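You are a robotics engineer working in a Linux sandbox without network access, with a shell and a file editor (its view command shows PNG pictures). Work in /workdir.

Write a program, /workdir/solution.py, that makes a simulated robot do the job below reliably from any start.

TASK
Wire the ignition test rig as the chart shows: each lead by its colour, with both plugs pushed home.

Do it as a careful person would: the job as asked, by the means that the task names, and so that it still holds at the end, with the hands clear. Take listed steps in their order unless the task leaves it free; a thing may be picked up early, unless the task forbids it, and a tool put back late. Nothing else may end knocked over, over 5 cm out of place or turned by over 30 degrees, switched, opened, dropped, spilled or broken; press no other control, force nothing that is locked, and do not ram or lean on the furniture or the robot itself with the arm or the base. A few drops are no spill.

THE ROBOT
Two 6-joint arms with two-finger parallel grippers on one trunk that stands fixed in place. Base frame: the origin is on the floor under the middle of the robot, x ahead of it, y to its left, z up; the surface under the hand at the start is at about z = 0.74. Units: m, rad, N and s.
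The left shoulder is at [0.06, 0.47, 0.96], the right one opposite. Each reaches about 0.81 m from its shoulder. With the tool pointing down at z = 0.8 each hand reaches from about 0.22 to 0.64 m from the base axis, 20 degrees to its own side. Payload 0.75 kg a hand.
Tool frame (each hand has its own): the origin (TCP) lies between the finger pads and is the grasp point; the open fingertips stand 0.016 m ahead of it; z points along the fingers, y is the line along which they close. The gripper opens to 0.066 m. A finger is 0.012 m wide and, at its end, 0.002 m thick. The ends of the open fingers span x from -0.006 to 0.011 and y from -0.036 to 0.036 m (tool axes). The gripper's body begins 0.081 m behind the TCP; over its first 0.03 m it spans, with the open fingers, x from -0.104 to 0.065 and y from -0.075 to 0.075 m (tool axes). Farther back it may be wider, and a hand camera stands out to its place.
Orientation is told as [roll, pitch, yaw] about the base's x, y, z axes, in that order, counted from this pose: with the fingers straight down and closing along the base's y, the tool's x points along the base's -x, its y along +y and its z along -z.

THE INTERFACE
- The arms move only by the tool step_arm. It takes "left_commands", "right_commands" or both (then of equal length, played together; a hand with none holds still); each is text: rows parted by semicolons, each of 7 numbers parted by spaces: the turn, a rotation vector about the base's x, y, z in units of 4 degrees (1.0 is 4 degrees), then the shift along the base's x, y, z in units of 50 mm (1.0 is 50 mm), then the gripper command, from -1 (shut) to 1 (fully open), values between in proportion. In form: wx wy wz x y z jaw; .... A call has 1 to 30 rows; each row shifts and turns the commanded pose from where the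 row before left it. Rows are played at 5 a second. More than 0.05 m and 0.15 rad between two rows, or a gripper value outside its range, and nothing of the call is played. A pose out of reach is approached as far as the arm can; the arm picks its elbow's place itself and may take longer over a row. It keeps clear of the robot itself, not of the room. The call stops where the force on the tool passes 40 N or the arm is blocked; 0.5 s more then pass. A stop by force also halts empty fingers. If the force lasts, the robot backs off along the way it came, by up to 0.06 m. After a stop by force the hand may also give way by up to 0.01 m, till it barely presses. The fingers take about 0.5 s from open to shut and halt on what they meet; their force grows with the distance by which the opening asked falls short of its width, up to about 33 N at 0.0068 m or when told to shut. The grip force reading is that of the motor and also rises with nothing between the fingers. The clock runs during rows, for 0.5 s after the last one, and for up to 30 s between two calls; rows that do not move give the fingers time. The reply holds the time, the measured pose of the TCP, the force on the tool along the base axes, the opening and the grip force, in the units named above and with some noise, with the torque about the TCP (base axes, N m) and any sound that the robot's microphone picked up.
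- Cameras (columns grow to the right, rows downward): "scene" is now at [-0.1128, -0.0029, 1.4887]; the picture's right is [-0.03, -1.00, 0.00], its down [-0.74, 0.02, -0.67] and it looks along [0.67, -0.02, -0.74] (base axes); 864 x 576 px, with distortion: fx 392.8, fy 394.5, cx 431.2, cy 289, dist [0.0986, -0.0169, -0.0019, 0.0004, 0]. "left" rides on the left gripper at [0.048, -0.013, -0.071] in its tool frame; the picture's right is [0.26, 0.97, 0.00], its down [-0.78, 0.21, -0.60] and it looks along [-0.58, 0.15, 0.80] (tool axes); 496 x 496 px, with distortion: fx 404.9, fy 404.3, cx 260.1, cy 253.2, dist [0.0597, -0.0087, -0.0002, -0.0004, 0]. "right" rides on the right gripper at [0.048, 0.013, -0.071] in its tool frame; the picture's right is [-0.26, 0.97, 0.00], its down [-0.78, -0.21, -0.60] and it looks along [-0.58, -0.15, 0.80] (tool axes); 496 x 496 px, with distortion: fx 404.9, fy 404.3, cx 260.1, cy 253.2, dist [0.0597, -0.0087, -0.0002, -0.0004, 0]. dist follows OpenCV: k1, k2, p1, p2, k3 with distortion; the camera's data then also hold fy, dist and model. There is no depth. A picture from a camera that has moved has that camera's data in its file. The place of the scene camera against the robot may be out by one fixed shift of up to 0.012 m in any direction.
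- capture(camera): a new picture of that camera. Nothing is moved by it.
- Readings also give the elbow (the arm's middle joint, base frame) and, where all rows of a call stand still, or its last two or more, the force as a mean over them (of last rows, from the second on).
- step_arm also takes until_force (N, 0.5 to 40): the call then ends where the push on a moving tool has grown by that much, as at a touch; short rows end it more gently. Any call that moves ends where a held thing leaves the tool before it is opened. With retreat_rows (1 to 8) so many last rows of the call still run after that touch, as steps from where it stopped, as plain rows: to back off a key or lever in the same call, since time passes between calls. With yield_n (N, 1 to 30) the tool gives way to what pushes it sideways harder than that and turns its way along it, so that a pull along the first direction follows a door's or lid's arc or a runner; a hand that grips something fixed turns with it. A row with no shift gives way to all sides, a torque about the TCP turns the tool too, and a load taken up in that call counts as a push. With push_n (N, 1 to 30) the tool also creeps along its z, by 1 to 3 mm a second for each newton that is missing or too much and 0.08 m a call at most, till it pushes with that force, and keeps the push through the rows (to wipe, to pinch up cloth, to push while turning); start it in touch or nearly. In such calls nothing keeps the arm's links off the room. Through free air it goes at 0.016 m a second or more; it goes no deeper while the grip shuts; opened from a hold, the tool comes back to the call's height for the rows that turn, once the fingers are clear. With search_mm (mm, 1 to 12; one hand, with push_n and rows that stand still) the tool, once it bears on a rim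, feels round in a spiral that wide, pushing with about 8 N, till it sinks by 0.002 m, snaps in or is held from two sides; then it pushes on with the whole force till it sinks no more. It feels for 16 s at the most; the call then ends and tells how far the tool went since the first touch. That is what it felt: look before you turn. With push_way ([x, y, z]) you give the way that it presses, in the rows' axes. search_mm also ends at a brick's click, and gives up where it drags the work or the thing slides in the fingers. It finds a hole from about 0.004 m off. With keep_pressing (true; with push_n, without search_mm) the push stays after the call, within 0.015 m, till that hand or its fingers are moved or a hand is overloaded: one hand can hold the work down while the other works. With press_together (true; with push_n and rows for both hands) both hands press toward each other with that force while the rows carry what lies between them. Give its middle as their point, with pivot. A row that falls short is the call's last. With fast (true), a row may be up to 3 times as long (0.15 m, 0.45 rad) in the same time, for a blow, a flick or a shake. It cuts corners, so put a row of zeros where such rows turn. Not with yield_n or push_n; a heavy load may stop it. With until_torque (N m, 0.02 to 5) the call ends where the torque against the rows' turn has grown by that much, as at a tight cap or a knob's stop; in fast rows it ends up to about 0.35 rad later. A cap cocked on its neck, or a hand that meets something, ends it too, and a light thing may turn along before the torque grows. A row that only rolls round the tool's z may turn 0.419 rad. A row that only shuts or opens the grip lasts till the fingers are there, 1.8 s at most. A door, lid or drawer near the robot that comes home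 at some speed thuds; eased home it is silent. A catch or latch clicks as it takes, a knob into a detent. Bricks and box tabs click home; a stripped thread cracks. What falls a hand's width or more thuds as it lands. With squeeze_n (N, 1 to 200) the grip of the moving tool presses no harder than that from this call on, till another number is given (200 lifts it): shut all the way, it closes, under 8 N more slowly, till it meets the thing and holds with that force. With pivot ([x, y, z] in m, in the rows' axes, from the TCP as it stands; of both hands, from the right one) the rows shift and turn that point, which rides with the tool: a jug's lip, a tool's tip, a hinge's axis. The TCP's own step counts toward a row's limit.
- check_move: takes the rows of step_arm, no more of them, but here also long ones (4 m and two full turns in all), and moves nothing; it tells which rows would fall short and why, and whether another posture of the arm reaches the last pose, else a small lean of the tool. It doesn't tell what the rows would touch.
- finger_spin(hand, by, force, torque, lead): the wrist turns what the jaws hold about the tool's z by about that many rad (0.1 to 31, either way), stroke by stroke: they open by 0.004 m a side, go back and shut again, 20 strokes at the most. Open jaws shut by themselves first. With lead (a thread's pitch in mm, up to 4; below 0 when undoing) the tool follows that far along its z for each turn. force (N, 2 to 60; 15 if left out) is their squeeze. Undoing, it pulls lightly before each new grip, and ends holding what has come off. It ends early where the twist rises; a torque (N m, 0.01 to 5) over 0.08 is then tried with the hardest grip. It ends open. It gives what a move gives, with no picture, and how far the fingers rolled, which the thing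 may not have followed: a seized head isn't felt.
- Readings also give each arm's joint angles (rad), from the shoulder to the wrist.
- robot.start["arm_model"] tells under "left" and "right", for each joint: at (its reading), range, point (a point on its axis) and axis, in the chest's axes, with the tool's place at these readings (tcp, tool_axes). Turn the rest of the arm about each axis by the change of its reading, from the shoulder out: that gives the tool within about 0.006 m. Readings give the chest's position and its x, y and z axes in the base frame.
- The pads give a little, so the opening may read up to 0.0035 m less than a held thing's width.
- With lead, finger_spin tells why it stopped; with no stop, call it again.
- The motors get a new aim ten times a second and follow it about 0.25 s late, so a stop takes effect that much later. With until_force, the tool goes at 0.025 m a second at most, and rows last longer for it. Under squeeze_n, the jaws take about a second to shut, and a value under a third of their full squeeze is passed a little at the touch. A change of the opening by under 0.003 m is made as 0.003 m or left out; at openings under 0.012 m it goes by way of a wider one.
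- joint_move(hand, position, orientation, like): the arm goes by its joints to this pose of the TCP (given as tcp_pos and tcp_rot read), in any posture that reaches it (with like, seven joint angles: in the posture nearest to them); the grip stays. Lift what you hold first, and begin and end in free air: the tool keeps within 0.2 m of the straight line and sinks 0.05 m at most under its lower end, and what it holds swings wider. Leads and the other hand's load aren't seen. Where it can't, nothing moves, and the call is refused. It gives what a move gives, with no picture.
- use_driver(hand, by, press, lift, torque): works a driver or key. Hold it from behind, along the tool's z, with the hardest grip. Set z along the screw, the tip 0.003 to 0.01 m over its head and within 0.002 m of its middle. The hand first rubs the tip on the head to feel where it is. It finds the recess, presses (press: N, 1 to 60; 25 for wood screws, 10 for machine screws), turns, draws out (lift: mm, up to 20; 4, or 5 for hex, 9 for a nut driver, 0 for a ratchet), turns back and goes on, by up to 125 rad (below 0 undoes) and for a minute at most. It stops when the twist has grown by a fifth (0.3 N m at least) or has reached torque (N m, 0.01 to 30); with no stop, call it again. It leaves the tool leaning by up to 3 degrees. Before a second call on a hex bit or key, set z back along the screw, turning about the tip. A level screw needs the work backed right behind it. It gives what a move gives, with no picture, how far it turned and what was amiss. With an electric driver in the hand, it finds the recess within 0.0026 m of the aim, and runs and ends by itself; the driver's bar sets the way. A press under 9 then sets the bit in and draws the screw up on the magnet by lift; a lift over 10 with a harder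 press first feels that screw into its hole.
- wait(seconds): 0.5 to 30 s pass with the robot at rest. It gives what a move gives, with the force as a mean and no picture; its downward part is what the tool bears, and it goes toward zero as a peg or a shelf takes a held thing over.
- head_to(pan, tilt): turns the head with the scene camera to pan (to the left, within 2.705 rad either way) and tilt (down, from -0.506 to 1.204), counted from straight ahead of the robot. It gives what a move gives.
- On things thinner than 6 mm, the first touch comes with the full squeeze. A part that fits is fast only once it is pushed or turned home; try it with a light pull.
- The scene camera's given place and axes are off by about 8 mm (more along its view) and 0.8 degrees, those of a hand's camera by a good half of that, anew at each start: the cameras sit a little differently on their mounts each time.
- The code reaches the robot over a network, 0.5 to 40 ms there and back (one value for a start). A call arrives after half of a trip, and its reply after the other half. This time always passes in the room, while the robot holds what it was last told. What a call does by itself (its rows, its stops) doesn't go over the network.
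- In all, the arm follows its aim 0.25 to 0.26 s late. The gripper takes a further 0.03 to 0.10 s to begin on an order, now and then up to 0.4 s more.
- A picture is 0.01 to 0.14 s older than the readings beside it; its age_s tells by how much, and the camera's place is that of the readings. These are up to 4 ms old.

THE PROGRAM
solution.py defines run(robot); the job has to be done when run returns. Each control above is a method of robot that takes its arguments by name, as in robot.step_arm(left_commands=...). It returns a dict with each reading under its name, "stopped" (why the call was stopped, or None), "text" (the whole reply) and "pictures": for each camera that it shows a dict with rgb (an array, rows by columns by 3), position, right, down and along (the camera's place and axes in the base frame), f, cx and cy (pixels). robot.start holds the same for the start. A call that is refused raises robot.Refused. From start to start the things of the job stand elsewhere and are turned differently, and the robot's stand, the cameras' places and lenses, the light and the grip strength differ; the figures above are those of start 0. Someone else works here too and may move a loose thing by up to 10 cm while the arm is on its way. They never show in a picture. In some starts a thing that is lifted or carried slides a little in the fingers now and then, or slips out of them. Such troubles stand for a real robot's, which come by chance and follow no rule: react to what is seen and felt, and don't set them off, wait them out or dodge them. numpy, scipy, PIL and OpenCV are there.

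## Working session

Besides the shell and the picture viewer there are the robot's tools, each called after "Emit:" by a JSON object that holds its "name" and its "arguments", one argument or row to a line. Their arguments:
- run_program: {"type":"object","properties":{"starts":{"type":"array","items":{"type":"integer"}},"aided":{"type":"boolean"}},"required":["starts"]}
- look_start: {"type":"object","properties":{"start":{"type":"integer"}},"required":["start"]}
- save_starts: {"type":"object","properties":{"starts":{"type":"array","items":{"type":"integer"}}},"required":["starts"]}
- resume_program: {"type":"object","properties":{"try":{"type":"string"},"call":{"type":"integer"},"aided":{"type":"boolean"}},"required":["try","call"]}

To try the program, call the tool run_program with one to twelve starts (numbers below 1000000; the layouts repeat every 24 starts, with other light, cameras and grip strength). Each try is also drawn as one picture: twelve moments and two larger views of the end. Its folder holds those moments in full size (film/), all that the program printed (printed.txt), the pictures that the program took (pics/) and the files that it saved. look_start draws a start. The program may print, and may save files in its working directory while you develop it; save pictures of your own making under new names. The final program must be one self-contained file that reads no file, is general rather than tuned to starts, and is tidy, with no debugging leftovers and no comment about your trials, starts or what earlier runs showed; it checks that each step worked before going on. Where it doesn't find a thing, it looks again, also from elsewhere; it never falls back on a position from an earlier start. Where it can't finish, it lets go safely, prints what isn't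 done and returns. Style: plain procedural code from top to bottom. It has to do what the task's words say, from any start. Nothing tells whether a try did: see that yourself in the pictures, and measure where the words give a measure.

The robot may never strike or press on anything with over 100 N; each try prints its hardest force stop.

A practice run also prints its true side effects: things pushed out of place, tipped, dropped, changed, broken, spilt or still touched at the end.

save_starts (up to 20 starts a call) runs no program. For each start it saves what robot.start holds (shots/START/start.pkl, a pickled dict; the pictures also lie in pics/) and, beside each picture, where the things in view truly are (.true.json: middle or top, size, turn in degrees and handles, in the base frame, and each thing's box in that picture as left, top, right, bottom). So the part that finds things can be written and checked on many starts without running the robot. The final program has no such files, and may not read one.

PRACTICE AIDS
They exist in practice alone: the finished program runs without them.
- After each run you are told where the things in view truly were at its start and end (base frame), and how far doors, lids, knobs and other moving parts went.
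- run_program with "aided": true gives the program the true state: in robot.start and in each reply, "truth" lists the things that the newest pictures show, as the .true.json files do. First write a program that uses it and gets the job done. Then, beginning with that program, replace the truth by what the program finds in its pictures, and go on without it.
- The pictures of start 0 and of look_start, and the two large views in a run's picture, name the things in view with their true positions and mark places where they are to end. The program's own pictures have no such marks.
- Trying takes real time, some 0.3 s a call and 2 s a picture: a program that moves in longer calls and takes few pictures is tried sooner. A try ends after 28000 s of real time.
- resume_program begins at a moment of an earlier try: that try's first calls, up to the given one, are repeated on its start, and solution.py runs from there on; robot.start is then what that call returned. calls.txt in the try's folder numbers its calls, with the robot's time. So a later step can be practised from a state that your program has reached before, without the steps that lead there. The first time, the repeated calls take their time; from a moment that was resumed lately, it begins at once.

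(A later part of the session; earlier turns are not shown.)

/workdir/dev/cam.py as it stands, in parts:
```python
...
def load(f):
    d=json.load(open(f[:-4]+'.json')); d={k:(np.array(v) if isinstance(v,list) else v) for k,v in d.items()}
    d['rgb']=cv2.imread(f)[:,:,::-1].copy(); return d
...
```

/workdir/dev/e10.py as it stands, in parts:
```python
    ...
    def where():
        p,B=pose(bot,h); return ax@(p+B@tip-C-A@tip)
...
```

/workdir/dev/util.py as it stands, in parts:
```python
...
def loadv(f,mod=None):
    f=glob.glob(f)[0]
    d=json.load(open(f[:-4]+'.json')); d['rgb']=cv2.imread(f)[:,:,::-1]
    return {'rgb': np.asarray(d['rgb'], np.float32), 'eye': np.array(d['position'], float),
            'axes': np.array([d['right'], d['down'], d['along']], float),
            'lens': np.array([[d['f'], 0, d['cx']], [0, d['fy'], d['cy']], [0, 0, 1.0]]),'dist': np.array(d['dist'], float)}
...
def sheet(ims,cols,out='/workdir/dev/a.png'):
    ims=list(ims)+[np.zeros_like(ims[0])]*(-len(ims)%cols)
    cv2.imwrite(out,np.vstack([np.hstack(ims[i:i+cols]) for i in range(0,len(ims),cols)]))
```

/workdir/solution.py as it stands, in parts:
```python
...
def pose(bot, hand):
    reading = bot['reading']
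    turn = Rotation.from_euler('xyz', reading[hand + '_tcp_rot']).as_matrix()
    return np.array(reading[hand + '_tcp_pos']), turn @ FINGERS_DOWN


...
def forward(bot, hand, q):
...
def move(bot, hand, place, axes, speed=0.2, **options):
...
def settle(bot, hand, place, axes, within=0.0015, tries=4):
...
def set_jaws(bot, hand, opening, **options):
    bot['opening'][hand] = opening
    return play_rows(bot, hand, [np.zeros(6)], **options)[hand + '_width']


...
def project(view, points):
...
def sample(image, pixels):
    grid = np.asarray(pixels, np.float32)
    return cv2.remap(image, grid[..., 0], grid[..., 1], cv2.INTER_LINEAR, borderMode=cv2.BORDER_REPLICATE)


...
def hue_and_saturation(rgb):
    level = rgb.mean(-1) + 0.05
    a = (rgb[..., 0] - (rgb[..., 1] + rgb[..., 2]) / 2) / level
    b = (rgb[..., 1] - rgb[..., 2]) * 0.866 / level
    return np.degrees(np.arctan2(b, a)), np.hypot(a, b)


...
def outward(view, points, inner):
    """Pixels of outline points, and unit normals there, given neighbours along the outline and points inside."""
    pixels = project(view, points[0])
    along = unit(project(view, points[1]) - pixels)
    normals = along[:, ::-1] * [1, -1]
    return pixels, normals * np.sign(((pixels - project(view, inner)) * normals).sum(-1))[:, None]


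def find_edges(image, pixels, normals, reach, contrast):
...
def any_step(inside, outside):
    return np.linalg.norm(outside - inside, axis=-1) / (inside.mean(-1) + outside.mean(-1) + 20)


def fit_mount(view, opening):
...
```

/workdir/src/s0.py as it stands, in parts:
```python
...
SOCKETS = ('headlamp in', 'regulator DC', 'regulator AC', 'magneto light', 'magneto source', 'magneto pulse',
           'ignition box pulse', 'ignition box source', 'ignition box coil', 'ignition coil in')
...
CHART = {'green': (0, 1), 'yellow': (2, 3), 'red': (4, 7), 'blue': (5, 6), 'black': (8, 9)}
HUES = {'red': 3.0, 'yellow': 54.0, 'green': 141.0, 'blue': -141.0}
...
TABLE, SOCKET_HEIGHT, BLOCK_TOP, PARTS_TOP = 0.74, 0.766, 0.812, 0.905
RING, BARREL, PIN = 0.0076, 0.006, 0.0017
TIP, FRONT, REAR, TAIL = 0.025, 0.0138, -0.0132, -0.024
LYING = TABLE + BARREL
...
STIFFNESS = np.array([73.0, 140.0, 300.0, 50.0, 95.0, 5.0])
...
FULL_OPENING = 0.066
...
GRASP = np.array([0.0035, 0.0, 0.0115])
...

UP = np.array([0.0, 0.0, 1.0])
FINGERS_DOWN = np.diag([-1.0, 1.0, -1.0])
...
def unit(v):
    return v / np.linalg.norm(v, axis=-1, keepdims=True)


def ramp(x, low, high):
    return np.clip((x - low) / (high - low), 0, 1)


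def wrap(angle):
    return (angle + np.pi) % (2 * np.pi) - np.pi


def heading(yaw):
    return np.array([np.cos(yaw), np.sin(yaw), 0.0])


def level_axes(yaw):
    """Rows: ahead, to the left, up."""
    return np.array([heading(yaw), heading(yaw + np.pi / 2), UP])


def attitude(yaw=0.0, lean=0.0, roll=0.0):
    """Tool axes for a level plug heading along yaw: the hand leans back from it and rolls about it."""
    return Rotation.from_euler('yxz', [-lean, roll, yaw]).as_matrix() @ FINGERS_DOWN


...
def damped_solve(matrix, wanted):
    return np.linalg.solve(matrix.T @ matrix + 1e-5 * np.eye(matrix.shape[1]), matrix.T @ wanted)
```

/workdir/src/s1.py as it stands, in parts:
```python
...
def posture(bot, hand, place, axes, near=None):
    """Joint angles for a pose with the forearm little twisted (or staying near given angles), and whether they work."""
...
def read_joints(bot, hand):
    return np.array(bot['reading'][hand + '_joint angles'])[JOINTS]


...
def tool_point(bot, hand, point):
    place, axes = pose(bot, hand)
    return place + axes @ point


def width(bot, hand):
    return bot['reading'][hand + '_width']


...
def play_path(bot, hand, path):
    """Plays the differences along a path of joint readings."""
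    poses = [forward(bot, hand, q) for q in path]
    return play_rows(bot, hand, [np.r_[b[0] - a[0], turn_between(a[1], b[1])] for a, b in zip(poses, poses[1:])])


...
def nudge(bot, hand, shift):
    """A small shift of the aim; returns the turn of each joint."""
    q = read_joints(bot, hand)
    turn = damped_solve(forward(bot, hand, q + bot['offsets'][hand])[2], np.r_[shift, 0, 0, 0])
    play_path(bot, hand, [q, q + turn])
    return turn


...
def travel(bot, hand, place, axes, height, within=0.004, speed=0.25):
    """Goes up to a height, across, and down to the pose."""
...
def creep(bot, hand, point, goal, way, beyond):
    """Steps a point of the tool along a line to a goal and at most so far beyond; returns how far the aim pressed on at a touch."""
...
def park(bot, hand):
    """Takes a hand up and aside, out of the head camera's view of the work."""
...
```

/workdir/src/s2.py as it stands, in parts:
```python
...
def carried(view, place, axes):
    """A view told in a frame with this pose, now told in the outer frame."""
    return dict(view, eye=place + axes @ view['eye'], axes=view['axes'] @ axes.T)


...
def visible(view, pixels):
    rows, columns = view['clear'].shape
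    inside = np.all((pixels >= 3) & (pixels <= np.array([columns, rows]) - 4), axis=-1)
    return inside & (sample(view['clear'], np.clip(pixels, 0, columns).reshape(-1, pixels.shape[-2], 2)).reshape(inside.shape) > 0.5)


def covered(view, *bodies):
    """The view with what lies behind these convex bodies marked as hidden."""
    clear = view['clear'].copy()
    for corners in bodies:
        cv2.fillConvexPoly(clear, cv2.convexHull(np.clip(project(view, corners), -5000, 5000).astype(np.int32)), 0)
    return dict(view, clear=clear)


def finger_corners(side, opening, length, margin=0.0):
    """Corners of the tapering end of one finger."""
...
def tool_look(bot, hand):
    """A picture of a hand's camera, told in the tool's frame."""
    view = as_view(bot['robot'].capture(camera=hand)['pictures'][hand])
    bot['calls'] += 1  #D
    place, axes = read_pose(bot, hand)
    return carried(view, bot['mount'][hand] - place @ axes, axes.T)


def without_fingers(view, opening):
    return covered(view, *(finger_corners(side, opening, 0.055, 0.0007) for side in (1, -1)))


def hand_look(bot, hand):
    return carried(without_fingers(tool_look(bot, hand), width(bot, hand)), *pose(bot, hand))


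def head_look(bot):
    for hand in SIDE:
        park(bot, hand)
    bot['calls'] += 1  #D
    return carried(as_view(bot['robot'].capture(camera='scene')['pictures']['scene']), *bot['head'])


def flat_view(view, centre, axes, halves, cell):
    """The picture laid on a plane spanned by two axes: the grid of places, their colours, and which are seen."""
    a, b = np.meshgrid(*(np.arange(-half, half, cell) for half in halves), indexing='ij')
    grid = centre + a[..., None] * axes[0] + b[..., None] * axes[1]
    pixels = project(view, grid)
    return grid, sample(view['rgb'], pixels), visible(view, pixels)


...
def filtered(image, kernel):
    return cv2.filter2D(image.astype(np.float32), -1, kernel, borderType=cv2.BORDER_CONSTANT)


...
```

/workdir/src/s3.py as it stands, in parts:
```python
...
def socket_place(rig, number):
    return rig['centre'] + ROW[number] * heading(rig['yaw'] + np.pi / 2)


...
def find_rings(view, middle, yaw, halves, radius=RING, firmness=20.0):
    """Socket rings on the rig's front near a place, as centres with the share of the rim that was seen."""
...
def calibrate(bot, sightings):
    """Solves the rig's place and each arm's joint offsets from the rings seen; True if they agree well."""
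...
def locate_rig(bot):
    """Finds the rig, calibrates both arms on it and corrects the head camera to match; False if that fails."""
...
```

```bash
cd /workdir/src
cat > s4.py <<'E'
# Finding plugs

def colour_maps(rgb, seen, cell):
    """How much each place of a view of the table looks like each lead."""
    rgb = np.where(seen[..., None], rgb / (np.median(rgb[seen], axis=0) + 1), 1).astype(np.float32)
    hue, saturation = hue_and_saturation(rgb)
    maps = {}
    for colour, centre in HUES.items():
        strength = saturation * ramp(np.abs((hue - centre + 180) % 360 - 180), 32, 18)
        full = np.clip(np.sort(strength, axis=None)[-int(1e-4 / cell ** 2)], 0.45, 1.2)
        maps[colour] = ramp(strength, 0.1, 0.85 * full)
    level = cv2.GaussianBlur(rgb.max(-1), (0, 0), 0.0006 / cell)
    disc = cv2.getStructuringElement(cv2.MORPH_ELLIPSE, (int(0.022 / cell) | 1,) * 2)
    ground = cv2.morphologyEx(np.minimum(level, 1.15), cv2.MORPH_CLOSE, disc)
    maps['black'] = ramp(level / (ground + 0.01), 0.85, 0.5) * ramp(saturation, 0.4, 0.25)
    return maps


def plug_template(yaw, cell):
    half = int(0.04 / cell)
    dx, dy = np.mgrid[-half:half + 1, -half:half + 1] * cell
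    s = dx * np.cos(yaw) + dy * np.sin(yaw)
    t = np.abs(dy * np.cos(yaw) - dx * np.sin(yaw))

    def patch(s0, s1, t0, t1):
        inside = ramp(np.minimum(s - s0, s1 - s), -cell / 2, cell / 2) * ramp(np.minimum(t - t0, t1 - t), -cell / 2, cell / 2)
        return inside / inside.sum()

    return (0.7 * patch(-0.013, 0.013, 0.002, 0.0055) + 0.3 * patch(-0.036, -0.013, -1, 0.0025)
            - 0.4 * patch(-0.02, 0.014, 0.008, 0.012) - 0.3 * patch(0.017, 0.036, 0.002, 0.007)
            - 0.2 * patch(0.028, 0.038, -1, 0.004) - 0.3 * patch(-0.034, -0.018, 0.0055, 0.008)).astype(np.float32)


def plug_candidates(member, grid, cell, count):
    """The places in a colour map that look most like a lying plug, best first."""
    yaws = np.radians(np.arange(-180, 180, 7.5))
    scores = np.array([filtered(member, plug_template(yaw, cell)) for yaw in yaws])
    best, which = scores.max(0), scores.argmax(0)
    found = []
    while len(found) < count and best.max() > 0.2:
        spot = np.unravel_index(best.argmax(), best.shape)
        found.append({'place': grid[spot], 'yaw': yaws[which[spot]], 'score': float(best[spot])})
        offset, way = grid - grid[spot], heading(yaws[which[spot]])
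        best[np.linalg.norm(offset - np.clip(offset @ way, -0.025, 0.012)[..., None] * way, axis=-1) < 0.011] = 0
    return found


def table_maps(bot, view, centre, halves, cell):
    """Colour maps of the table before the rig, without the plugs that are home."""
    axes = level_axes(bot['rig']['yaw'])
    box = np.array(list(itertools.product((-0.04, 0.0), (-0.008, 0.008), (-0.008, 0.008)))) @ axes
    view = covered(view, *(socket_place(bot['rig'], number) + box for number in bot['home']))
    grid, rgb, seen = flat_view(view, np.r_[centre[:2], LYING], np.eye(3), halves, cell)
    seen &= (grid - bot['rig']['centre']) @ axes[0] < -0.004
    seen[0, 0] = True
    return grid, colour_maps(rgb, seen, cell)


def plug_axis(state):
    """A plug's state is its middle, its yaw and its pitch."""
    return np.cos(state[4]) * heading(state[3]) + np.sin(state[4]) * UP


def plug_outline(view, state):
    """Outline points of a plug with their neighbours, points inside them, and which of them its own barrel leaves in sight."""
    axis = plug_axis(state)
    to_eye = view['eye'] - state[:3]
    facing = to_eye - axis * (to_eye @ axis)
    distance = np.linalg.norm(facing)
    facing = facing / distance
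    across = np.cross(axis, facing)
    flip = 0.0 if to_eye @ axis < 0 else np.pi
    rows = []
    for side in (1, -1):
        for s0, s1, r0, r1, count in ((REAR + 0.002, FRONT - 0.002, BARREL, BARREL, 12), (TAIL + 0.001, REAR - 0.003, 0.0028, 0.0038, 6),
                                      (TIP - 0.007, TIP - 0.002, PIN, PIN, 4)):
            flare = (r1 - r0) / (s1 - s0)
            s, r = np.linspace(s0, s1, count), np.linspace(r0, r1, count)
            graze = side * np.arccos(np.clip((r + flare * (to_eye @ axis - s)) / distance, -1, 1))
            rows += list(np.c_[s, r, graze, s + 0.0002, r + 0.0002 * flare, graze, s])
    rim = BARREL - 0.0003
    rows += [(FRONT, rim, a, FRONT, rim, a + 0.02, FRONT - 0.004) for a in flip + np.linspace(-1.0, 1.0, 9)]
    rows += [(REAR, rim, a, REAR, rim, a + 0.02, REAR + 0.004) for a in flip + np.array([-2.1, -1.9, 1.9, 2.1])]
    rows = np.array(rows)
    points = [state[:3] + np.outer(s, axis) + np.outer(r * np.cos(a), facing) + np.outer(r * np.sin(a), across)
              for s, r, a in (rows[:, :3].T, rows[:, 3:6].T)]
    end = state[:3] + (TIP - PIN) * axis
    sight = unit(view['eye'] - end)
    onward = unit(axis - sight * (axis @ sight))
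    angles = np.linspace(-0.8, 0.8, 7)
    dome = [end + PIN * (np.outer(np.cos(a), onward) + np.outer(np.sin(a), across)) for a in (angles, angles + 0.02)]
    inner = np.vstack([state[:3] + np.outer(rows[:, 6], axis), np.tile(end, (len(angles), 1))])
    points = np.concatenate([points, dome], axis=1)
    beyond, back = (points[0] - state[:3]) @ axis - FRONT, points[0] - view['eye']
    crossing = points[0] - back * (beyond / np.maximum(back @ axis, 1e-6))[:, None] - state[:3] - FRONT * axis
    return points, inner, (beyond < 0.001) | (np.linalg.norm(crossing, axis=1) > BARREL + 0.0003)


def fit_plug(view, start, expected, spread, reaches):
    """Fits a plug's outline to the edges in a picture, held near an expected state; gives the share of the outline found."""
    state, steps = np.array(start, float), np.array([1e-5] * 3 + [1e-3] * 2)
    for reach in reaches:
        points, inner, shown = plug_outline(view, state)
        pixels, normals = outward(view, points, inner)
        edges, strength = find_edges(view['rgb'], pixels, normals, reach, any_step)
        shown &= visible(view, pixels)
        weight = ramp(strength, 0.03, 0.1) * shown

        def misses(s):
            return np.r_[((project(view, plug_outline(view, s)[0][0]) - edges) * normals).sum(1) * weight, 0.3 * (s - expected) / spread]

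        for _ in range(4):
            now = misses(state)
            trust = np.r_[1 / np.hypot(1, now[:-5] / max(0.4, reach / 6)), np.ones(5)]
            slopes = np.array([misses(state + step) - now for step in np.diag(steps)]).T
            state = state - steps * np.linalg.lstsq(slopes * trust[:, None], now * trust, rcond=None)[0]
    return state, np.sum((np.abs(misses(state)[:-5]) < 0.8) & (weight > 0.3)) / max(shown.sum(), 20)


def see_plug(bot, hand, colour, near, within):
    """The state of the lying plug of a colour that the hand's camera shows near a place, or None."""
    view = hand_look(bot, hand)
    grid, maps = table_maps(bot, view, near, (0.08, 0.08), 0.001)
    best, best_share = None, 0.45
    for plug in plug_candidates(maps[colour], grid, 0.001, 3):
        if np.linalg.norm((plug['place'] - near)[:2]) < within:
            start = np.r_[plug['place'], plug['yaw'], 0.0]
            state, share = fit_plug(view, start, start, np.array([0.01, 0.01, 0.003, 0.3, 0.03]), (10, 6, 3, 2, 2))
            say('  plug', colour, 'score %.2f share %.2f' % (plug['score'], share), mm(state[:3]), state[3:].round(3), 'from', mm(near))  #D
            sketch(bot, view, state, 'plug')  #D
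            if share > best_share:
                best, best_share = state, share
    return best


def see_held(view, grip, opening):
    """Refits the plug between the fingers; the view and the state are told in the frame of the grip."""
    frame = attitude(0, grip['lean'], 0)
    near_side = np.sign(view['eye'][1])
    view = covered(view, finger_corners(near_side, opening + 0.001, 0.055, 0.0006) @ frame.T)
    spread = np.array([0.004, 0.0004, 0.002, 0.015, 0.06])
    smooth = cv2.GaussianBlur(view['rgb'], (0, 0), 1.2)
    shifts = np.array(list(itertools.product(np.arange(-0.009, 0.0091, 0.0005), [-0.0005, 0, 0.0005], np.arange(-0.005, 0.0051, 0.0005))))
    starts = []
    for pitch in np.arange(-0.3, 0.31, 0.05):
        state = grip['state'] + [0, 0, 0, 0, pitch]
        points, inner, shown = plug_outline(view, state)
        normals = outward(view, points, inner)[1]
        pixels = project(view, points[0] + shifts[:, None])
        strength = any_step(sample(smooth, pixels - 2 * normals), sample(smooth, pixels + 2 * normals))
        score = (ramp(strength, 0.02, 0.2) * visible(view, pixels) * shown).mean(1)
        score -= 0.004 * np.hypot(np.linalg.norm(shifts / [0.003, 0.001, 0.0015], axis=1), pitch / 0.06)
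        starts.append((score.max(), state + np.r_[shifts[score.argmax()], 0, 0]))
    start = max(starts, key=lambda entry: entry[0])[1]
    return fit_plug(view, start, grip['state'], spread, (4, 3, 2, 2))


E
cat > s5.py <<'E'
# Choosing hands and postures

def effort(bot, hand, place, axes, elbow):
    """How awkward a pose is for an arm that should keep its elbow bent so much: 0 if easy, infinite if out of reach."""
    shoulder = np.array(bot['model'][hand]['point'][1]) + bot['reading']['chest position']
    if np.linalg.norm(place - 0.2 * axes[:, 2] - shoulder) > 0.6:
        return np.inf
    q, works = posture(bot, hand, place, axes)
    if not works or q[2] < 0.45:
        return np.inf
    wrist = min(abs(q[4]), abs(q[4] - bot['offsets'][hand][4]))
    return (max(elbow - q[2], 0) / 0.12) ** 2 + (max(0.32 - wrist, 0) / 0.12) ** 2


def clearance(bot, place, axes, opening):
    """The least gap between the gripper and the rig."""
    fingers = [finger_corners(side, opening, length) for side in (1, -1) for length in (0.015, 0.03, 0.045, 0.06)]
    body = list(itertools.product((-0.104, 0.065), (-0.075, 0.075), (-0.081, -0.11)))
    points = place + np.vstack(fingers + [body]) @ axes.T
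    behind = (points - bot['rig']['centre']) @ heading(bot['rig']['yaw'])
    return min(np.maximum(-behind, points[:, 2] - BLOCK_TOP).min(), np.maximum(0.065 - behind, points[:, 2] - PARTS_TOP).min())


def plan_push(bot, hand, number, lean):
    """The cost and the best roll for pushing a plug into a socket."""
    key = (hand, number, lean)
    if key not in bot['pushes']:
        rig, options = bot['rig'], []
        for roll in np.array([0, -0.15, 0.15, -0.3, 0.3, -0.45, -0.6]) * SIDE[hand]:
            axes = attitude(rig['yaw'], lean, roll)
            seated = socket_place(rig, number) - FRONT * heading(rig['yaw']) - axes @ GRASP
            cost = max(effort(bot, hand, seated - back * heading(rig['yaw']), axes, 1.0) for back in (0, 0.03))
            options.append((cost + 2 * abs(roll) + 4 * (lean - LEANS[0]), roll))
        bot['pushes'][key] = min(options)
    return bot['pushes'][key]


def plan_grasp(bot, hand, place, yaw, lean):
    """The cost and the best roll for grasping or laying down a plug on the table."""
    best = (np.inf, 0.0)
    for roll in (0, -0.1, 0.1, -0.2, 0.2):
        if 25 * roll ** 2 < best[0]:
            axes = attitude(yaw, lean, roll)
            tcp = np.r_[place[:2], LYING] - axes @ GRASP
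            gap = clearance(bot, tcp, axes, 0.024)
            if gap > 0.002:
                best = min(best, (effort(bot, hand, tcp, axes, 0.7) + 25 * roll ** 2 + 2 * ramp(gap, 0.01, 0.002), roll))
    return best


def clutter(table, place, yaw, along, across):
    """How much of two strips beside a plug's axis is taken up by leads."""
    s, t = np.meshgrid(np.linspace(*along, 9), np.r_[np.linspace(*across, 4), -np.linspace(*across, 4)])
    points = place + s[..., None] * heading(yaw) + t[..., None] * heading(yaw + np.pi / 2)
    return float(sample(table['busy'], ((points - table['origin']) / table['cell'])[..., 1::-1]).mean())


def look_at_table(bot):
    """The loose plugs of each colour, and a map of what is taken up by leads."""
    cell, face = 0.0015, bot['rig']['centre'][0]
    view = head_look(bot)
    grid, maps = table_maps(bot, view, np.array([(0.2 + face + 0.03) / 2, 0.0]), ((face + 0.03 - 0.2) / 2, 0.6), cell)
    plugs = {colour: plug_candidates(maps[colour], grid, cell, 5) if open_sockets(bot, colour) else [] for colour in CHART}
    return {'plugs': plugs, 'busy': np.max(list(maps.values()), axis=0).astype(np.float32), 'origin': grid[0, 0], 'cell': cell, 'view': view}


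def open_sockets(bot, colour):
    return [number for number in CHART[colour] if number not in bot['home']]


def setbacks(bot, colour, place):
    return sum(c == colour and np.linalg.norm((place - p)[:2]) < 0.02 for c, p in bot['setbacks'])


def plan_relay(bot, table, colour, plug, number, takers):
    """The best way to lay a plug where a hand that can reach its socket can take it up."""
    rig = bot['rig']
    cost, hand, lean = min((plan_grasp(bot, hand, plug['place'], plug['yaw'], lean)[0] + abs(lean - 0.4), hand, lean)
                           for hand in SIDE for lean in (0.4, 0.55, 0.15, -0.15))
    best = {'cost': np.inf}
    if cost == np.inf:
        return best
    anchors = [socket_place(rig, other) for other in CHART[colour] if other in bot['home']]
    spots = []
    for x, y in itertools.product(np.arange(0.30, rig['centre'][0] - 0.075, 0.02), np.arange(-0.4, 0.41, 0.02)):
        spot = np.array([x, y, LYING])
        price = (8 * clutter(table, spot, rig['yaw'], (-0.03, 0.03), (0.0, 0.022)) + 3 * abs(y - socket_place(rig, number)[1])
                 + 3 * np.linalg.norm(spot - plug['place']) + 5 * abs(rig['centre'][0] - 0.13 - x))
        if all(np.linalg.norm(spot - anchor) < 0.2 for anchor in anchors) and np.linalg.norm(spot - plug['place']) > 0.03:
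            spots.append((price, spot))
    for price, spot in sorted(spots, key=lambda entry: entry[0]):
        if cost + price < best['cost']:
            laying, roll = plan_grasp(bot, hand, spot, rig['yaw'], lean)
            if cost + price + laying < best['cost']:
                price += laying + 2 * min(plan_grasp(bot, taker, spot, rig['yaw'], taker_lean)[0] + extra for extra, taker, taker_lean in takers)
                if cost + price < best['cost']:
                    best = {'cost': cost + price, 'hand': hand, 'lean': lean, 'spot': spot, 'roll': roll}
    return best


def plan_job(bot, table, colour, plug, number):
    """The cheapest way to get a plug into a socket, or else nearer to it."""
    pushes = [(*plan_push(bot, hand, number, lean), hand, lean) for hand in SIDE for lean in LEANS]
    least = min(push[0] for push in pushes)
    best = {'cost': np.inf}
    for cost, roll, hand, lean in pushes:
        if cost - least < best['cost']:
            cost += plan_grasp(bot, hand, plug['place'], plug['yaw'], lean)[0] - least
            if cost < best['cost']:
                best = {'cost': cost, 'hand': hand, 'lean': lean, 'roll': roll}
    if best['cost'] > 3:
        relay = plan_relay(bot, table, colour, plug, number, [(c - least, hand, lean) for c, _, hand, lean in pushes if c < least + 2])
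        best = min(best, dict(relay, cost=relay['cost'] + 1.5), key=lambda job: job['cost'])
    return dict(best, colour=colour, plug=plug, socket=number)


def choose_job(bot, table):
    """The next plug to take: one that is plain to see and free to grasp, of the lead in hand if there is one."""
    rig, options = bot['rig'], []
    loose = {}
    for colour in CHART:
        ranked = sorted(table['plugs'][colour], key=lambda plug: 0.15 * setbacks(bot, colour, plug['place']) - plug['score'])
        loose[colour] = sorted(ranked[:len(open_sockets(bot, colour))], key=lambda plug: -plug['place'][1])
    for colour, plugs in loose.items():
        sockets = open_sockets(bot, colour)
        left, right = (socket_place(rig, number)[1] for number in CHART[colour])
        buried = sum(right - 0.02 < other['place'][1] < left + 0.02 and other['place'][0] > rig['centre'][0] - 0.17
                     for c in CHART if c != colour for other in loose[c])
        for plug, number in zip(plugs, sockets) if len(plugs) == 2 else itertools.product(plugs, sockets):
            cost = 8 * clutter(table, plug['place'], plug['yaw'], (-0.008, 0.008), (0.010, 0.017))
            cost += 6 * ramp(plug['score'], 0.6, 0.2) + 2 * setbacks(bot, colour, plug['place']) - 2 * (colour == bot['last'])
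            if len(sockets) == 2:
                towards_partner = (socket_place(rig, number)[1] - plug['place'][1]) * (1 if number == sockets[1] else -1)
                cost += 1 + 0.7 * buried + 4 * ramp(towards_partner, 0.02, 0.1)
            options.append((cost, colour, plug, number))
    best = {'cost': np.inf}
    for cost, colour, plug, number in sorted(options, key=lambda option: option[0]):
        if cost < best['cost']:
            job = plan_job(bot, table, colour, plug, number)
            say('  option', colour, number, mm(plug['place']), 'yaw %.2f score %.2f base %.2f job %.2f' % (plug['yaw'], plug['score'], cost, job['cost']), job.get('hand'), 'spot' in job, level=2)  #D
            best = min(best, dict(job, cost=job['cost'] + cost), key=lambda option: option['cost'])
    return best if best['cost'] < np.inf else None


E
cat > s6.py <<'E'
# Handling plugs

def holding(bot, hand):
    return 0.007 < width(bot, hand) < 0.0125


def let_go(bot, hand):
    """Opens the fingers a little and draws them back along themselves."""
    set_jaws(bot, hand, 0.024)
    place, axes = pose(bot, hand)
    move(bot, hand, place - 0.035 * unit(axes[:, 2] - UP), axes, 0.1)


def touch_down(bot, hand, point, goal):
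    """Lowers the hand till it touches the table, and takes the weight off again."""
    pressed = creep(bot, hand, point, goal, -UP, 0.012)
    nudge(bot, hand, (pressed + 0.002) * UP)
    return pressed > 0


def pick(bot, job):
    """Looks at a plug from close by and grasps it; returns how it sits in the fingers, or None."""
    hand, colour, lean = job['hand'], job['colour'], job['lean']
    state = np.r_[job['plug']['place'], job['plug']['yaw'], 0.0]
    set_jaws(bot, hand, 0.036)
    for stage, height in enumerate((0.07, 0.035, 0.018)):
        cost, roll = plan_grasp(bot, hand, state[:3], state[3], lean)
        if cost > 8:
            say('  no grasp')  #D
            return None
        axes = attitude(state[3], lean, roll)
        place = state[:3] + height * UP - axes @ GRASP
        if stage == 0:
            arrived = travel(bot, hand, place - 0.015 * heading(state[3]), axes, 0.85)
        elif stage == 1:
            set_jaws(bot, hand, 0.024)
            arrived = settle(bot, hand, place + 0.035 * UP, axes, 0.02) and settle(bot, hand, place, axes)
            continue
        else:
            arrived = arrived and move(bot, hand, place, axes, 0.1)
        state = see_plug(bot, hand, colour, state[:3], 0.035 if stage == 0 else 0.008) if arrived else None
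        if state is None:
            say('  not seen', arrived)  #D
            return None
    if abs(wrap(state[3] - np.arctan2(-axes[0, 1], axes[1, 1]))) > 0.25:
        return None
    touched = touch_down(bot, hand, GRASP, state[:3])
    place, axes = pose(bot, hand)
    lowest = min((place + finger_corners(side, 0.024, 0) @ axes.T)[:, 2].min() for side in (1, -1))
    set_jaws(bot, hand, 0.0)
    say('  shut', width(bot, hand), 'touched', touched, 'lowest', mm(lowest), 'seen', mm(state[:3]), 'grasp', mm(tool_point(bot, hand, GRASP)), 'roll', roll)  #D
    if not holding(bot, hand):
        let_go(bot, hand)
        return None
    place, axes = pose(bot, hand)
    to_grip = attitude(0, lean, 0) @ axes.T
    middle = to_grip @ (np.r_[state[:2], lowest + BARREL] - place)
    return {'lean': lean, 'state': np.array([middle[0], 0.0, middle[2], 0.0, np.arcsin((to_grip @ heading(state[3]))[2])])}


def held_point(grip, along):
    """A point on the held plug's axis, in the tool's frame."""
    return (grip['state'][:3] + along * plug_axis(grip['state'])) @ attitude(0, grip['lean'], 0)


def carry(bot, hand, place, axes):
    """Lifts the held plug over the other leads and brings it to a pose, keeping away from the rig; False if it did not get there."""
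    here, now = pose(bot, hand)
    ahead = heading(bot['rig']['yaw'])
    lifted = np.r_[here[:2], 0.805]
    too_near = (lifted - bot['rig']['centre']) @ ahead + 0.07
    for stop, stop_axes in [(lifted, now)] + [(lifted - too_near * ahead, now)] * int(too_near > 0.005):
        if not (move(bot, hand, stop, stop_axes, 0.12) and holding(bot, hand)):
            return False
    return travel(bot, hand, place, axes, 0.8, 0.004, 0.12) and holding(bot, hand)


def lay_down(bot, hand, grip, spot, axes):
    """Lowers the held plug to a spot on the table and lets go."""
    middle = held_point(grip, 0)
    if holding(bot, hand) and carry(bot, hand, np.r_[spot[:2], LYING + 0.015] - axes @ middle, axes):
        touch_down(bot, hand, middle, np.r_[spot[:2], LYING])
    let_go(bot, hand)


def sight(bot, hand, grip, hole):
    """One look at the held plug and its socket; returns the plug's seat in the fingers and the hole's place."""
    view = tool_look(bot, hand)
    frame = attitude(0, grip['lean'], 0)
    state, share = see_held(carried(view, np.zeros(3), frame), grip, width(bot, hand))
    say('  held share %.2f' % share, mm(state[:3]), state[3:].round(3), 'expected', mm(grip['state'][:3]), grip['state'][3:].round(3))  #D
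    sketch(bot, carried(view, np.zeros(3), frame), state, 'held')  #D
    if share > 0.4:
        grip = dict(grip, state=state)
    outline = plug_outline(carried(view, np.zeros(3), frame), grip['state'])[0][0] @ frame
    view = carried(covered(without_fingers(view, width(bot, hand)), outline), *pose(bot, hand))
    rings = find_rings(view, hole, bot['rig']['yaw'], (0.006, 0.006), bot['ring'][hand], 5000.0)
    say('  ring', [(mm(c - hole), round(s, 2)) for c, s in rings])  #D
    rings = [centre for centre, share in rings if share > 0.25 and np.linalg.norm(centre - hole) < 0.008]
    return grip, rings[0] if rings else hole


def push(bot, hand, tip, hole, pressed):
    """Pushes straight on with a growing force, then eases off; returns whether the plug snapped in, and how deep it went."""
    ahead = heading(bot['rig']['yaw'])
    q = read_joints(bot, hand)
    jacobian = forward(bot, hand, q + bot['offsets'][hand])[2]
    per_metre = damped_solve(jacobian, np.r_[ahead, 0, 0, 0])
    per_newton = jacobian.T @ np.r_[ahead, np.cross(pose(bot, hand)[1] @ tip, ahead)] / STIFFNESS
    start = depth = (tool_point(bot, hand, tip) - hole) @ ahead
    sent, snapped = pressed * per_metre, False
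    for force in (2, 4, 6, 8, 10, 12, 14, 15.5, 17, 18.5, 20, 21.5, 23, 24.5, 26):
        wanted = (depth - start + 0.0005) * per_metre + force * per_newton
        free = play_path(bot, hand, [q + sent, q + wanted])
        sent, was_in = wanted, snapped
        depth = (tool_point(bot, hand, tip) - hole) @ ahead
        snapped = snapped or 'snap' in bot['reading']['text']
        say('    push', force, mm(tool_point(bot, hand, tip) - hole), bot['reading'][hand + '_force'], width(bot, hand), snapped, level=2)  #D
        stuck = force >= 8 and depth < min(0.0005 * force - 0.001, 0.006) and not snapped
        if not free or was_in or stuck or np.linalg.norm(bot['reading'][hand + '_force']) > 36:
            break
    if free:
        play_path(bot, hand, np.linspace(q + sent, read_joints(bot, hand) - bot['lag'][hand], 4))
        bot['lag'][hand] = np.zeros(6)
    say('  pushed', force, 'depth', mm(depth), 'snapped', snapped, 'force', round(float(np.linalg.norm(bot['reading'][hand + '_force']))))  #D
    return snapped, depth


def insert(bot, hand, grip, number, roll):
    """Brings the held plug to a socket and pushes it home; True once it has snapped in."""
    yaw = bot['rig']['yaw']
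    ahead, left, _ = level_axes(yaw)
    hole = socket_place(bot['rig'], number)
    axes = attitude(yaw, grip['lean'], roll)
    aside = axes @ (np.array([0, 0.45 * (-0.013 * SIDE[hand] + bot['mount'][hand][1]), -0.004]) @ attitude(0, grip['lean'], 0))
    if not carry(bot, hand, hole - 0.045 * ahead - axes @ held_point(grip, TIP), axes):
        return False
    if not settle(bot, hand, hole - 0.014 * ahead + aside - axes @ held_point(grip, TIP), axes, 0.002, 0.1):
        return False
    grip, hole = sight(bot, hand, grip, hole)
    tell_truth(bot, hand, grip, number)  #D
    axes = attitude(yaw, grip['lean'] - np.clip(grip['state'][4], -0.2, 0.05), roll)
    for sideways, upward in AIMS:
        tip = held_point(grip, TIP)
        aim = hole + sideways * left + upward * UP
        if not (settle(bot, hand, aim - 0.02 * ahead - axes @ tip, axes, 0.002, 0.1) and holding(bot, hand)):
            return False
        move(bot, hand, aim - 0.01 * ahead - axes @ tip, axes, 0.1)
        pressed = creep(bot, hand, tip, aim, ahead, 0.0)
        say('  at hole', mm(tool_point(bot, hand, tip) - hole), 'pressed', mm(pressed), 'q', read_joints(bot, hand).round(2))  #D
        snapped, depth = push(bot, hand, tip, hole, pressed)
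        if not snapped and depth > 0.006:
            snapped, depth = push(bot, hand, tip, hole, 0.0)
        if snapped:
            return True
        grip, hole = sight(bot, hand, grip, hole)
        tell_truth(bot, hand, grip, number)  #D
        place, now = pose(bot, hand)
        move(bot, hand, place - (0.012 + max(depth, 0)) * ahead, now, 0.1)
    return False


def do_job(bot, job):
    """Takes a plug to its socket, or to the spot where it is handed on; True if that worked."""
    hand = job['hand']
    grip = pick(bot, job)
    if grip is None:
        return False
    axes = attitude(bot['rig']['yaw'], job['lean'], job['roll'])
    if 'spot' in job:
        lay_down(bot, hand, grip, job['spot'], axes)
        return True
    if insert(bot, hand, grip, job['socket'], job['roll']):
        bot['home'].add(job['socket'])
        let_go(bot, hand)
        return True
    spot = socket_place(bot['rig'], job['socket']) - 0.11 * heading(bot['rig']['yaw'])
    lay_down(bot, hand, grip, spot, attitude(bot['rig']['yaw'], job['lean'], plan_grasp(bot, hand, spot, bot['rig']['yaw'], job['lean'])[1]))
    return False


def wire(bot):
    for _ in range(MOST_JOBS):
        if len(bot['home']) == len(SOCKETS):
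            break
        checkpoint(bot)  #D
        table = look_at_table(bot)
        job = choose_job(bot, table)
        sketch_table(bot, table)  #D
        if job is None:
            break
        say('JOB', job['colour'], job['socket'], job['hand'], 'lean', job['lean'], 'roll', job['roll'], 'from', mm(job['plug']['place']), 'yaw %.2f score %.2f' % (job['plug']['yaw'], job['plug']['score']), 'cost %.1f' % job['cost'], 'relay to %s' % mm(job['spot']) if 'spot' in job else '')  #D
        bot['last'] = job['colour']
        if not do_job(bot, job):
            say('SETBACK')  #D
            bot['setbacks'].append((job['colour'], job['plug']['place']))


def run(robot):
    bot = {'robot': robot, 'reading': robot.start, 'model': robot.start['arm_model'],
           'opening': dict.fromkeys(SIDE, FULL_OPENING), 'lag': dict.fromkeys(SIDE, np.zeros(6)),
           'offsets': dict.fromkeys(SIDE, np.zeros(6)), 'mount': dict.fromkeys(SIDE, np.zeros(3)), 'head': (np.zeros(3), np.eye(3)),
           'home': set(), 'setbacks': [], 'pushes': {}, 'last': None}
    resumed = restore(bot)  #D
    if resumed: wire(bot)  #D
    elif locate_rig(bot):  #D
        wire(bot)
    for hand in SIDE:
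        park(bot, hand)
    missing = [f'{colour} lead to {SOCKETS[number]}' for colour in CHART for number in open_sockets(bot, colour)]
    print('Not done: ' + '; '.join(missing) if missing else 'All five leads are wired and every plug is home.')
E
python3 - <<'E'
s=open('/workdir/src/s0.py').read()
s=s.replace("UP = np.array(","""# How far the hand leans back from a plug, the aims tried round a socket's hole (left, up), and the most pick-ups made.
LEANS = (0.4, 0.55)
AIMS = ((0, 0), (0, 0), (0, 0.0015), (0, -0.0015), (0.0015, 0), (-0.0015, 0))
MOST_JOBS = 20

UP = np.array(""")
open('/workdir/src/s0.py','w').write(s)
E
cat > dbg.py <<'E'


RESUME = None
LOG = []
def mm(v):
    return np.round(np.asarray(v) * 1000, 1).tolist()
BOT = {}
def say(*a, level=1):
    line = '[%d] ' % BOT['b']['calls'] + ' '.join(str(x) for x in a)
    with open('log.txt', 'a') as f: f.write(line + '\n')
    if line.split()[1] in ('SETBACK', 'STOP'): print(line)
def note_sounds(bot, hand):
    r = bot['reading']
    extra = [l for l in r['text'].split('\n') if l.strip() and not l.startswith(('left', 'right', 'chest', 'head', 'time'))]
    if r['stopped']: say('STOP', hand, r['stopped'], mm(pose(bot, hand)[0]), r[hand + '_force'])
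    elif extra: say('   text', extra)
def restore(bot):
    BOT['b'] = bot; bot['calls'] = 0
    if RESUME:
        bot.update(pickle.load(open(RESUME, 'rb')) if isinstance(RESUME, str) else pickle.loads(RESUME))
        return True
def checkpoint(bot):
    pickle.dump({k: v for k, v in bot.items() if k not in ('robot', 'reading')}, open('state%04d.pkl' % bot['calls'], 'wb'))
def sketch(bot, view, state, tag):
    pickle.dump((dict(view, rgb=view['rgb'].astype(np.uint8), clear=view['clear'].astype(np.uint8)), state), open('v%04d_%s_%d.pkl' % (bot['calls'], tag, len(os.listdir('.'))), 'wb'))
def sketch_table(bot, table):
    view = table['view']
    pickle.dump((dict(view, rgb=view['rgb'].astype(np.uint8), clear=None), table['plugs'], bot['rig'], set(bot['home']), bot['reading'].get('truth')), open('t%04d.pkl' % bot['calls'], 'wb'))
def tell_truth(bot, hand, grip, number):
    if 'truth' not in bot['reading']: return
    r = bot['robot'].wait(seconds=0.5); bot['calls'] += 1
    middle = tool_point(bot, hand, held_point(grip, 0))
    things = [t for t in r.get('truth', []) if 'plug' in t['name']]
    if things:
        t = min(things, key=lambda t: np.linalg.norm(t['centre'] - middle))
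        axis = pose(bot, hand)[1] @ unit(held_point(grip, 1) - held_point(grip, 0))
        say('  truth-believed', mm(t['centre'] - middle), 'yaw', t['yaw'] + 90, round(np.degrees(np.arctan2(axis[1], axis[0])), 1), 'tilt', t['tilt'], round(np.degrees(np.arcsin(axis[2])), 1), t.get('foot_top_z'))
E
cat > ../dev/build.py <<'E'
import sys,re,glob
# build.py [final] [resume-state-file]
src=''.join(open(f).read() for f in sorted(glob.glob('/workdir/src/s[0-9].py')))
if 'final' in sys.argv:
    out=[]
    for l in src.split('\n'):
        if l.endswith('#D'):
            if l.strip().startswith('elif locate_rig'): out.append('    if locate_rig(bot):')
            continue
        out.append(l)
    src='\n'.join(out)
else:
    dbg=open('/workdir/src/dbg.py').read()
    if len(sys.argv)>1: dbg=dbg.replace('RESUME = None','RESUME = %r'%open(sys.argv[1],'rb').read())
    src+=dbg
    open('/workdir/dev/sol.py','w').write(src)
open('/workdir/solution.py','w').write(src)
compile(src,'solution.py','exec')
E
cd /workdir; python3 dev/build.py; cat > dev/t20.py <<'E'
import sys,pickle,time; sys.path.insert(0,'/workdir/dev')
import sol; from sol import *
from util import *
sol.say=lambda *a,level=1: print(*a)
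for s in (0,9,12,21):
    log,c,model,sv=pickle.load(open(f'/workdir/runs/019_start{s}/log.pkl','rb'))
    bot={'model':model,'reading':{'chest position':[0,0,0.96]},'rig':{'centre':c,'yaw':0.0},'offsets':dict.fromkeys(SIDE,np.zeros(6))}
    S=[]; t0=time.time()
    for k,(h,v,(p,A),q,slack,tg) in enumerate(log):
        v=dict(v,rgb=v['rgb'].astype(np.float32),clear=np.ones((496,496),np.float32))
        tv=without_fingers(carried(v,-p@A,A.T),0.066); v=carried(tv,p,A)
        m=v['eye']+v['axes'][2]*(c[0]-v['eye'][0])/v['axes'][2][0]; m[2]=c[2]
        R=find_rings(v,m,0,(0.15,0.04))
        print(s,h,[(int((r-c)[1]*1000),round(x,2)) for r,x in R], mm(fit_mount(tv,0.066)[0]) if k%4==0 else '')
        R=[(r-p)@A for r,x in R if x>0.7]
        if R and k%2==0: S.append({'hand':h,'q':q,'place':p,'axes':A,'eye':tv['eye'],'rings':np.array(R)})
    t1=time.time(); print(calibrate(bot,S),t1-t0,time.time()-t1)
E
python3 dev/t20.py 2>&1 | sed 's/np.float64//g' | cut -c1-420
```

```text
0 left [(238, (1.0)), (332, (0.56))] [0.1, -0.5, -0.4]
0 left [(182, (0.62)), (229, (0.69))] 
0 left [(173, (0.75)), (223, (0.69))] 
0 left [(189, (0.81)), (234, (0.71))] 
0 left [(52, (0.96)), (54, (0.23)), (99, (1.0)), (211, (0.29))] [0.0, -0.0, -0.0]
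0 left [(-2, (0.52)), (46, (0.54)), (91, (0.69)), (193, (0.6))] 
0 left [(2, (1.0)), (52, (1.0)), (67, (0.15)), (101, (1.0))] 
0 left [(-12, (0.73)), (37, (0.77)), (84, (0.71))] 
0 left [(-96, (0.58)), (-6, (0.81)), (39, (0.69)), (84, (0.6))] [0.0, 0.0, -0.0]
0 left [(-9, (0.77)), (37, (0.6))] 
0 left [(-13, (0.58))] 
0 right [(-309, (1.0)), (-214, (0.85)), (-165, (0.56))] 
0 right [(-317, (0.56)), (-218, (1.0)), (-170, (0.65))] [-0.7, 0.4, -0.0]
0 right [(-218, (1.0)), (-169, (1.0)), (-123, (0.4))] 
0 right [(-216, (1.0)), (-169, (1.0))] 
0 right [(-169, (0.38)), (-119, (1.0)), (-21, (0.9))] 
0 right [(-169, (0.73)), (-121, (1.0)), (-27, (0.6))] [-0.4, 0.2, 0.2]
0 right [(-169, (0.48)), (-25, (1.0)), (26, (1.0))] 
0 right [(-26, (1.0)), (22, (0.4)), (76, (0.33))] 
0 right [(-24, (1.0)), (23, (1.0)), (72, (1.0))] 
0 right [(-23, (1.0)), (23, (1.0)), (70, (1.0))] [-0.5, 0.2, -0.1]
0 right [(-31, (0.52)), (17, (1.0)), (66, (1.0))] 
calibration [511.3, 7.3, 766.0] yaw -0.10 [[1.9, -0.5, 0.8, -4.3, -1.9, -2.9], [-0.6, 0.2, 0.0, -0.0, 0.2, -6.5]] [1.001 0.999] errors [0.9, 0.4, 0.7, 0.0, 0.4, 0.8, 1.7, 1.0, 0.8, 0.1, 0.1, 0.7, 0.6, 0.6, 1.0, 0.2, 0.8] [1, 2, 4, 3, 5, 4, 3, 5, 8, 8, 7, 7, 6, 5, 5, 4, 3]
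True 3.075618028640747 1.5648157596588135
9 left [(205, (1.0)), (302, (1.0))] [0.0, 0.0, -0.0]
9 left [(217, (1.0))] 
9 left [(171, (1.0)), (219, (1.0))] 
9 left [(158, (1.0)), (206, (1.0))] 
9 left [(75, (1.0)), (174, (1.0))] [0.2, 0.1, 0.2]
9 left [(74, (1.0)), (173, (1.0))] 
9 left [(-21, (0.77)), (27, (1.0)), (75, (1.0))] 
9 left [(-25, (0.88)), (23, (1.0)), (45, (0.17)), (72, (1.0))] 
9 left [(-22, (1.0)), (27, (1.0)), (75, (1.0))] [0.9, 0.0, -0.0]
9 left [(-116, (1.0)), (-21, (1.0)), (26, (1.0)), (78, (0.5))] 
9 left [(-22, (1.0))] 
9 right [(-314, (1.0)), (-216, (0.67)), (-169, (0.58))] 
9 right [(-316, (1.0)), (-214, (1.0)), (-165, (1.0)), (-117, (0.75))] [0.7, -0.0, -0.1]
9 right [(-214, (1.0)), (-165, (1.0))] 
9 right [(-216, (1.0)), (-167, (1.0))] 
9 right [(-169, (0.58)), (-120, (1.0)), (-24, (1.0))] 
9 right [(-168, (0.77)), (-119, (1.0)), (-24, (1.0))] [-0.1, -0.2, -0.9]
9 right [(-23, (1.0)), (49, (0.23))] 
9 right [(-117, (0.4)), (-22, (1.0)), (73, (0.54))] 
9 right [(-130, (0.31)), (-23, (1.0)), (25, (1.0)), (73, (1.0))] 
9 right [(-24, (1.0)), (23, (1.0)), (72, (0.42))] [-0.3, -0.4, 0.5]
9 right [(-25, (1.0)), (23, (1.0)), (72, (1.0))] 
calibration [567.9, 57.0, 766.0] yaw 0.18 [[-0.7, 0.2, -0.5, 1.7, -1.7, -3.5], [-1.0, 1.0, -1.8, 0.9, 0.9, 0.3]] [0.988 0.991] errors [0.2, 0.3, 1.4, 1.4, 0.2, 1.5, 0.3, 0.6, 0.7, 0.5, 0.4, 0.3, 0.2, 1.3, 0.5, 1.0, 1.4, 0.7, 0.8, 0.3, 0.6, 0.6, 0.9, 1.1, 0.9] [1, 0, 2, 1, 3, 2, 5, 4, 3, 5, 4, 3, 5, 9, 8, 7, 6, 8, 7, 7, 6, 5, 5, 5, 4]
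True 3.5703063011169434 1.8675742149353027
12 left [(205, (0.5)), (304, (1.0))] [-0.5, 0.0, 0.1]
12 left [(213, (1.0)), (315, (0.98))] 
12 left [(135, (0.58)), (181, (0.62))] 
12 left [(64, (0.73)), (166, (1.0)), (217, (1.0)), (256, (0.12)), (325, (1.0))] 
12 left [(58, (1.0)), (161, (1.0)), (213, (1.0))] [-0.2, -0.1, 0.2]
12 left [(17, (0.31)), (67, (1.0)), (172, (1.0)), (227, (1.0))] 
12 left [(-39, (1.0)), (8, (1.0)), (57, (1.0))] 
12 left [(-29, (0.56)), (19, (1.0)), (68, (1.0))] 
12 left [(-121, (0.46)), (-28, (0.77)), (22, (1.0)), (74, (1.0)), (181, (1.0))] [0.1, 0.0, 0.6]
12 left [(-28, (1.0)), (21, (1.0))] 
12 left [(-171, (0.65)), (-29, (1.0)), (19, (1.0))] 
12 right [(-327, (1.0)), (-228, (1.0)), (-179, (1.0))] 
12 right [(-226, (1.0)), (-177, (1.0))] [0.0, 0.4, -0.2]
12 right [(-226, (1.0)), (-177, (1.0)), (-128, (1.0)), (-123, (0.15))] 
12 right [(-227, (1.0)), (-178, (1.0)), (-129, (0.96))] 
12 right [(-179, (0.98)), (-144, (0.02)), (-130, (1.0))] 
12 right [(-179, (1.0)), (-161, (0.17)), (-130, (1.0))] [-0.0, -0.1, -0.5]
12 right [(-36, (1.0)), (12, (1.0)), (61, (0.6))] 
12 right [(-38, (1.0)), (10, (1.0))] 
12 right [(-176, (0.21)), (-167, (0.33)), (-33, (1.0)), (15, (1.0))] 
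12 right [(-39, (1.0)), (9, (1.0)), (10, (0.12)), (58, (1.0))] [0.1, 0.2, -0.5]
12 right [(-37, (1.0)), (11, (1.0)), (61, (1.0)), (159, (1.0))] 
calibration [474.7, -49.1, 766.0] yaw -0.79 [[-1.3, 0.5, -1.0, 4.2, -4.1, 3.5], [-1.1, 1.7, -1.8, -3.1, 0.6, 3.5]] [0.948 0.984] errors [2.0, 1.8, 0.2, 0.4, 0.8, 0.2, 0.3, 1.3, 1.4, 1.4, 0.7, 1.0, 1.3, 0.3, 0.3, 0.4, 0.2, 0.1, 0.6, 0.4, 0.2, 0.4, 0.3, 0.5, 0.9] [0, 3, 2, 1, 5, 4, 3, 5, 4, 3, 2, 5, 4, 8, 7, 8, 7, 6, 7, 6, 5, 4, 5, 4, 3]
True 3.0576393604278564 1.9052932262420654
21 left [(296, (1.0))] [-0.3, -0.6, -0.7]
21 left [(196, (1.0)), (301, (0.35))] 
21 left [(149, (1.0)), (200, (1.0))] 
21 left [(149, (1.0)), (199, (1.0))] 
21 left [(52, (1.0)), (152, (1.0))] [0.1, -0.3, -0.3]
21 left [(1, (0.58)), (50, (1.0)), (150, (1.0))] 
21 left [(2, (1.0)), (52, (1.0)), (152, (0.4))] 
21 left [(-46, (0.58)), (2, (1.0)), (52, (1.0)), (154, (0.33))] 
21 left [(-47, (1.0)), (1, (1.0)), (50, (1.0))] [0.0, -0.0, -0.0]
21 left [(-46, (1.0)), (1, (1.0)), (62, (0.25))] 
21 left [(-46, (1.0)), (2, (0.85)), (53, (0.48))] 
21 right [(-322, (1.0)), (-217, (0.52)), (-163, (0.42))] 
21 right [(-321, (1.0)), (-212, (1.0)), (-161, (0.85)), (-111, (0.27))] [0.0, -0.0, 0.0]
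21 right [(-320, (0.42)), (-301, (0.04)), (-213, (1.0)), (-162, (1.0))] 
21 right [(-219, (1.0)), (-168, (1.0))] 
21 right [(-169, (0.85)), (-119, (1.0)), (-20, (0.65))] 
21 right [(-172, (1.0)), (-121, (1.0)), (-22, (1.0))] [0.0, -0.0, -0.0]
21 right [(-164, (0.48)), (-113, (0.33)), (-18, (1.0))] 
21 right [(-115, (0.4)), (-18, (1.0))] 
21 right [(-24, (1.0)), (25, (1.0))] 
21 right [(-30, (1.0)), (21, (1.0)), (74, (1.0))] [0.1, 0.1, 0.4]
21 right [(-30, (0.6)), (19, (1.0)), (70, (1.0))] 
calibration [499.0, 103.6, 766.0] yaw -0.66 [[1.1, -0.1, 0.4, -1.3, 1.0, -2.3], [-1.4, -0.5, 0.7, 3.9, 3.8, -0.7]] [0.966 0.948] errors [2.2, 0.1, 0.4, 0.7, 1.1, 0.2, 0.2, 0.4, 0.5, 1.0, 0.1, 0.4, 1.5, 0.4, 0.8, 1.1, 1.2, 0.4, 1.0, 0.8, 1.2, 0.5, 0.4, 0.4] [0, 2, 1, 3, 2, 4, 3, 5, 4, 3, 5, 4, 9, 8, 7, 8, 7, 7, 6, 5, 5, 5, 4, 3]
True 2.8105921745300293 1.6541433334350586
```

```bash
cd /workdir; cat > dev/t21.py <<'E'
import sys,pickle,time; sys.path.insert(0,'/workdir/dev')
import sol; from sol import *
from util import *
ims=[]
for s,ks in ((0,(1,2,5,9)),(12,(2,)),(21,(1,12))):
    log,c,model,sv=pickle.load(open(f'/workdir/runs/019_start{s}/log.pkl','rb'))
    for k in ks:
        h,v,(p,A),q,slack,tg=log[k]
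        v=dict(v,rgb=v['rgb'].astype(np.float32),clear=np.ones((496,496),np.float32))
        tv=without_fingers(carried(v,-p@A,A.T),0.066); v=carried(tv,p,A)
        im=np.clip(v['rgb'][::,::,::-1]*1.2,0,255).astype(np.uint8).copy()
        cs,_=cv2.findContours((1-v['clear']).astype(np.uint8),cv2.RETR_LIST,cv2.CHAIN_APPROX_NONE); cv2.drawContours(im,cs,-1,(0,255,0),1)
        ims.append(im[::-1,::-1])
v=loadv('/workdir/runs/009_start0/pics/084_left.png')
sheet(ims,4)
E
python3 dev/t21.py
```

```text
(no output)
```

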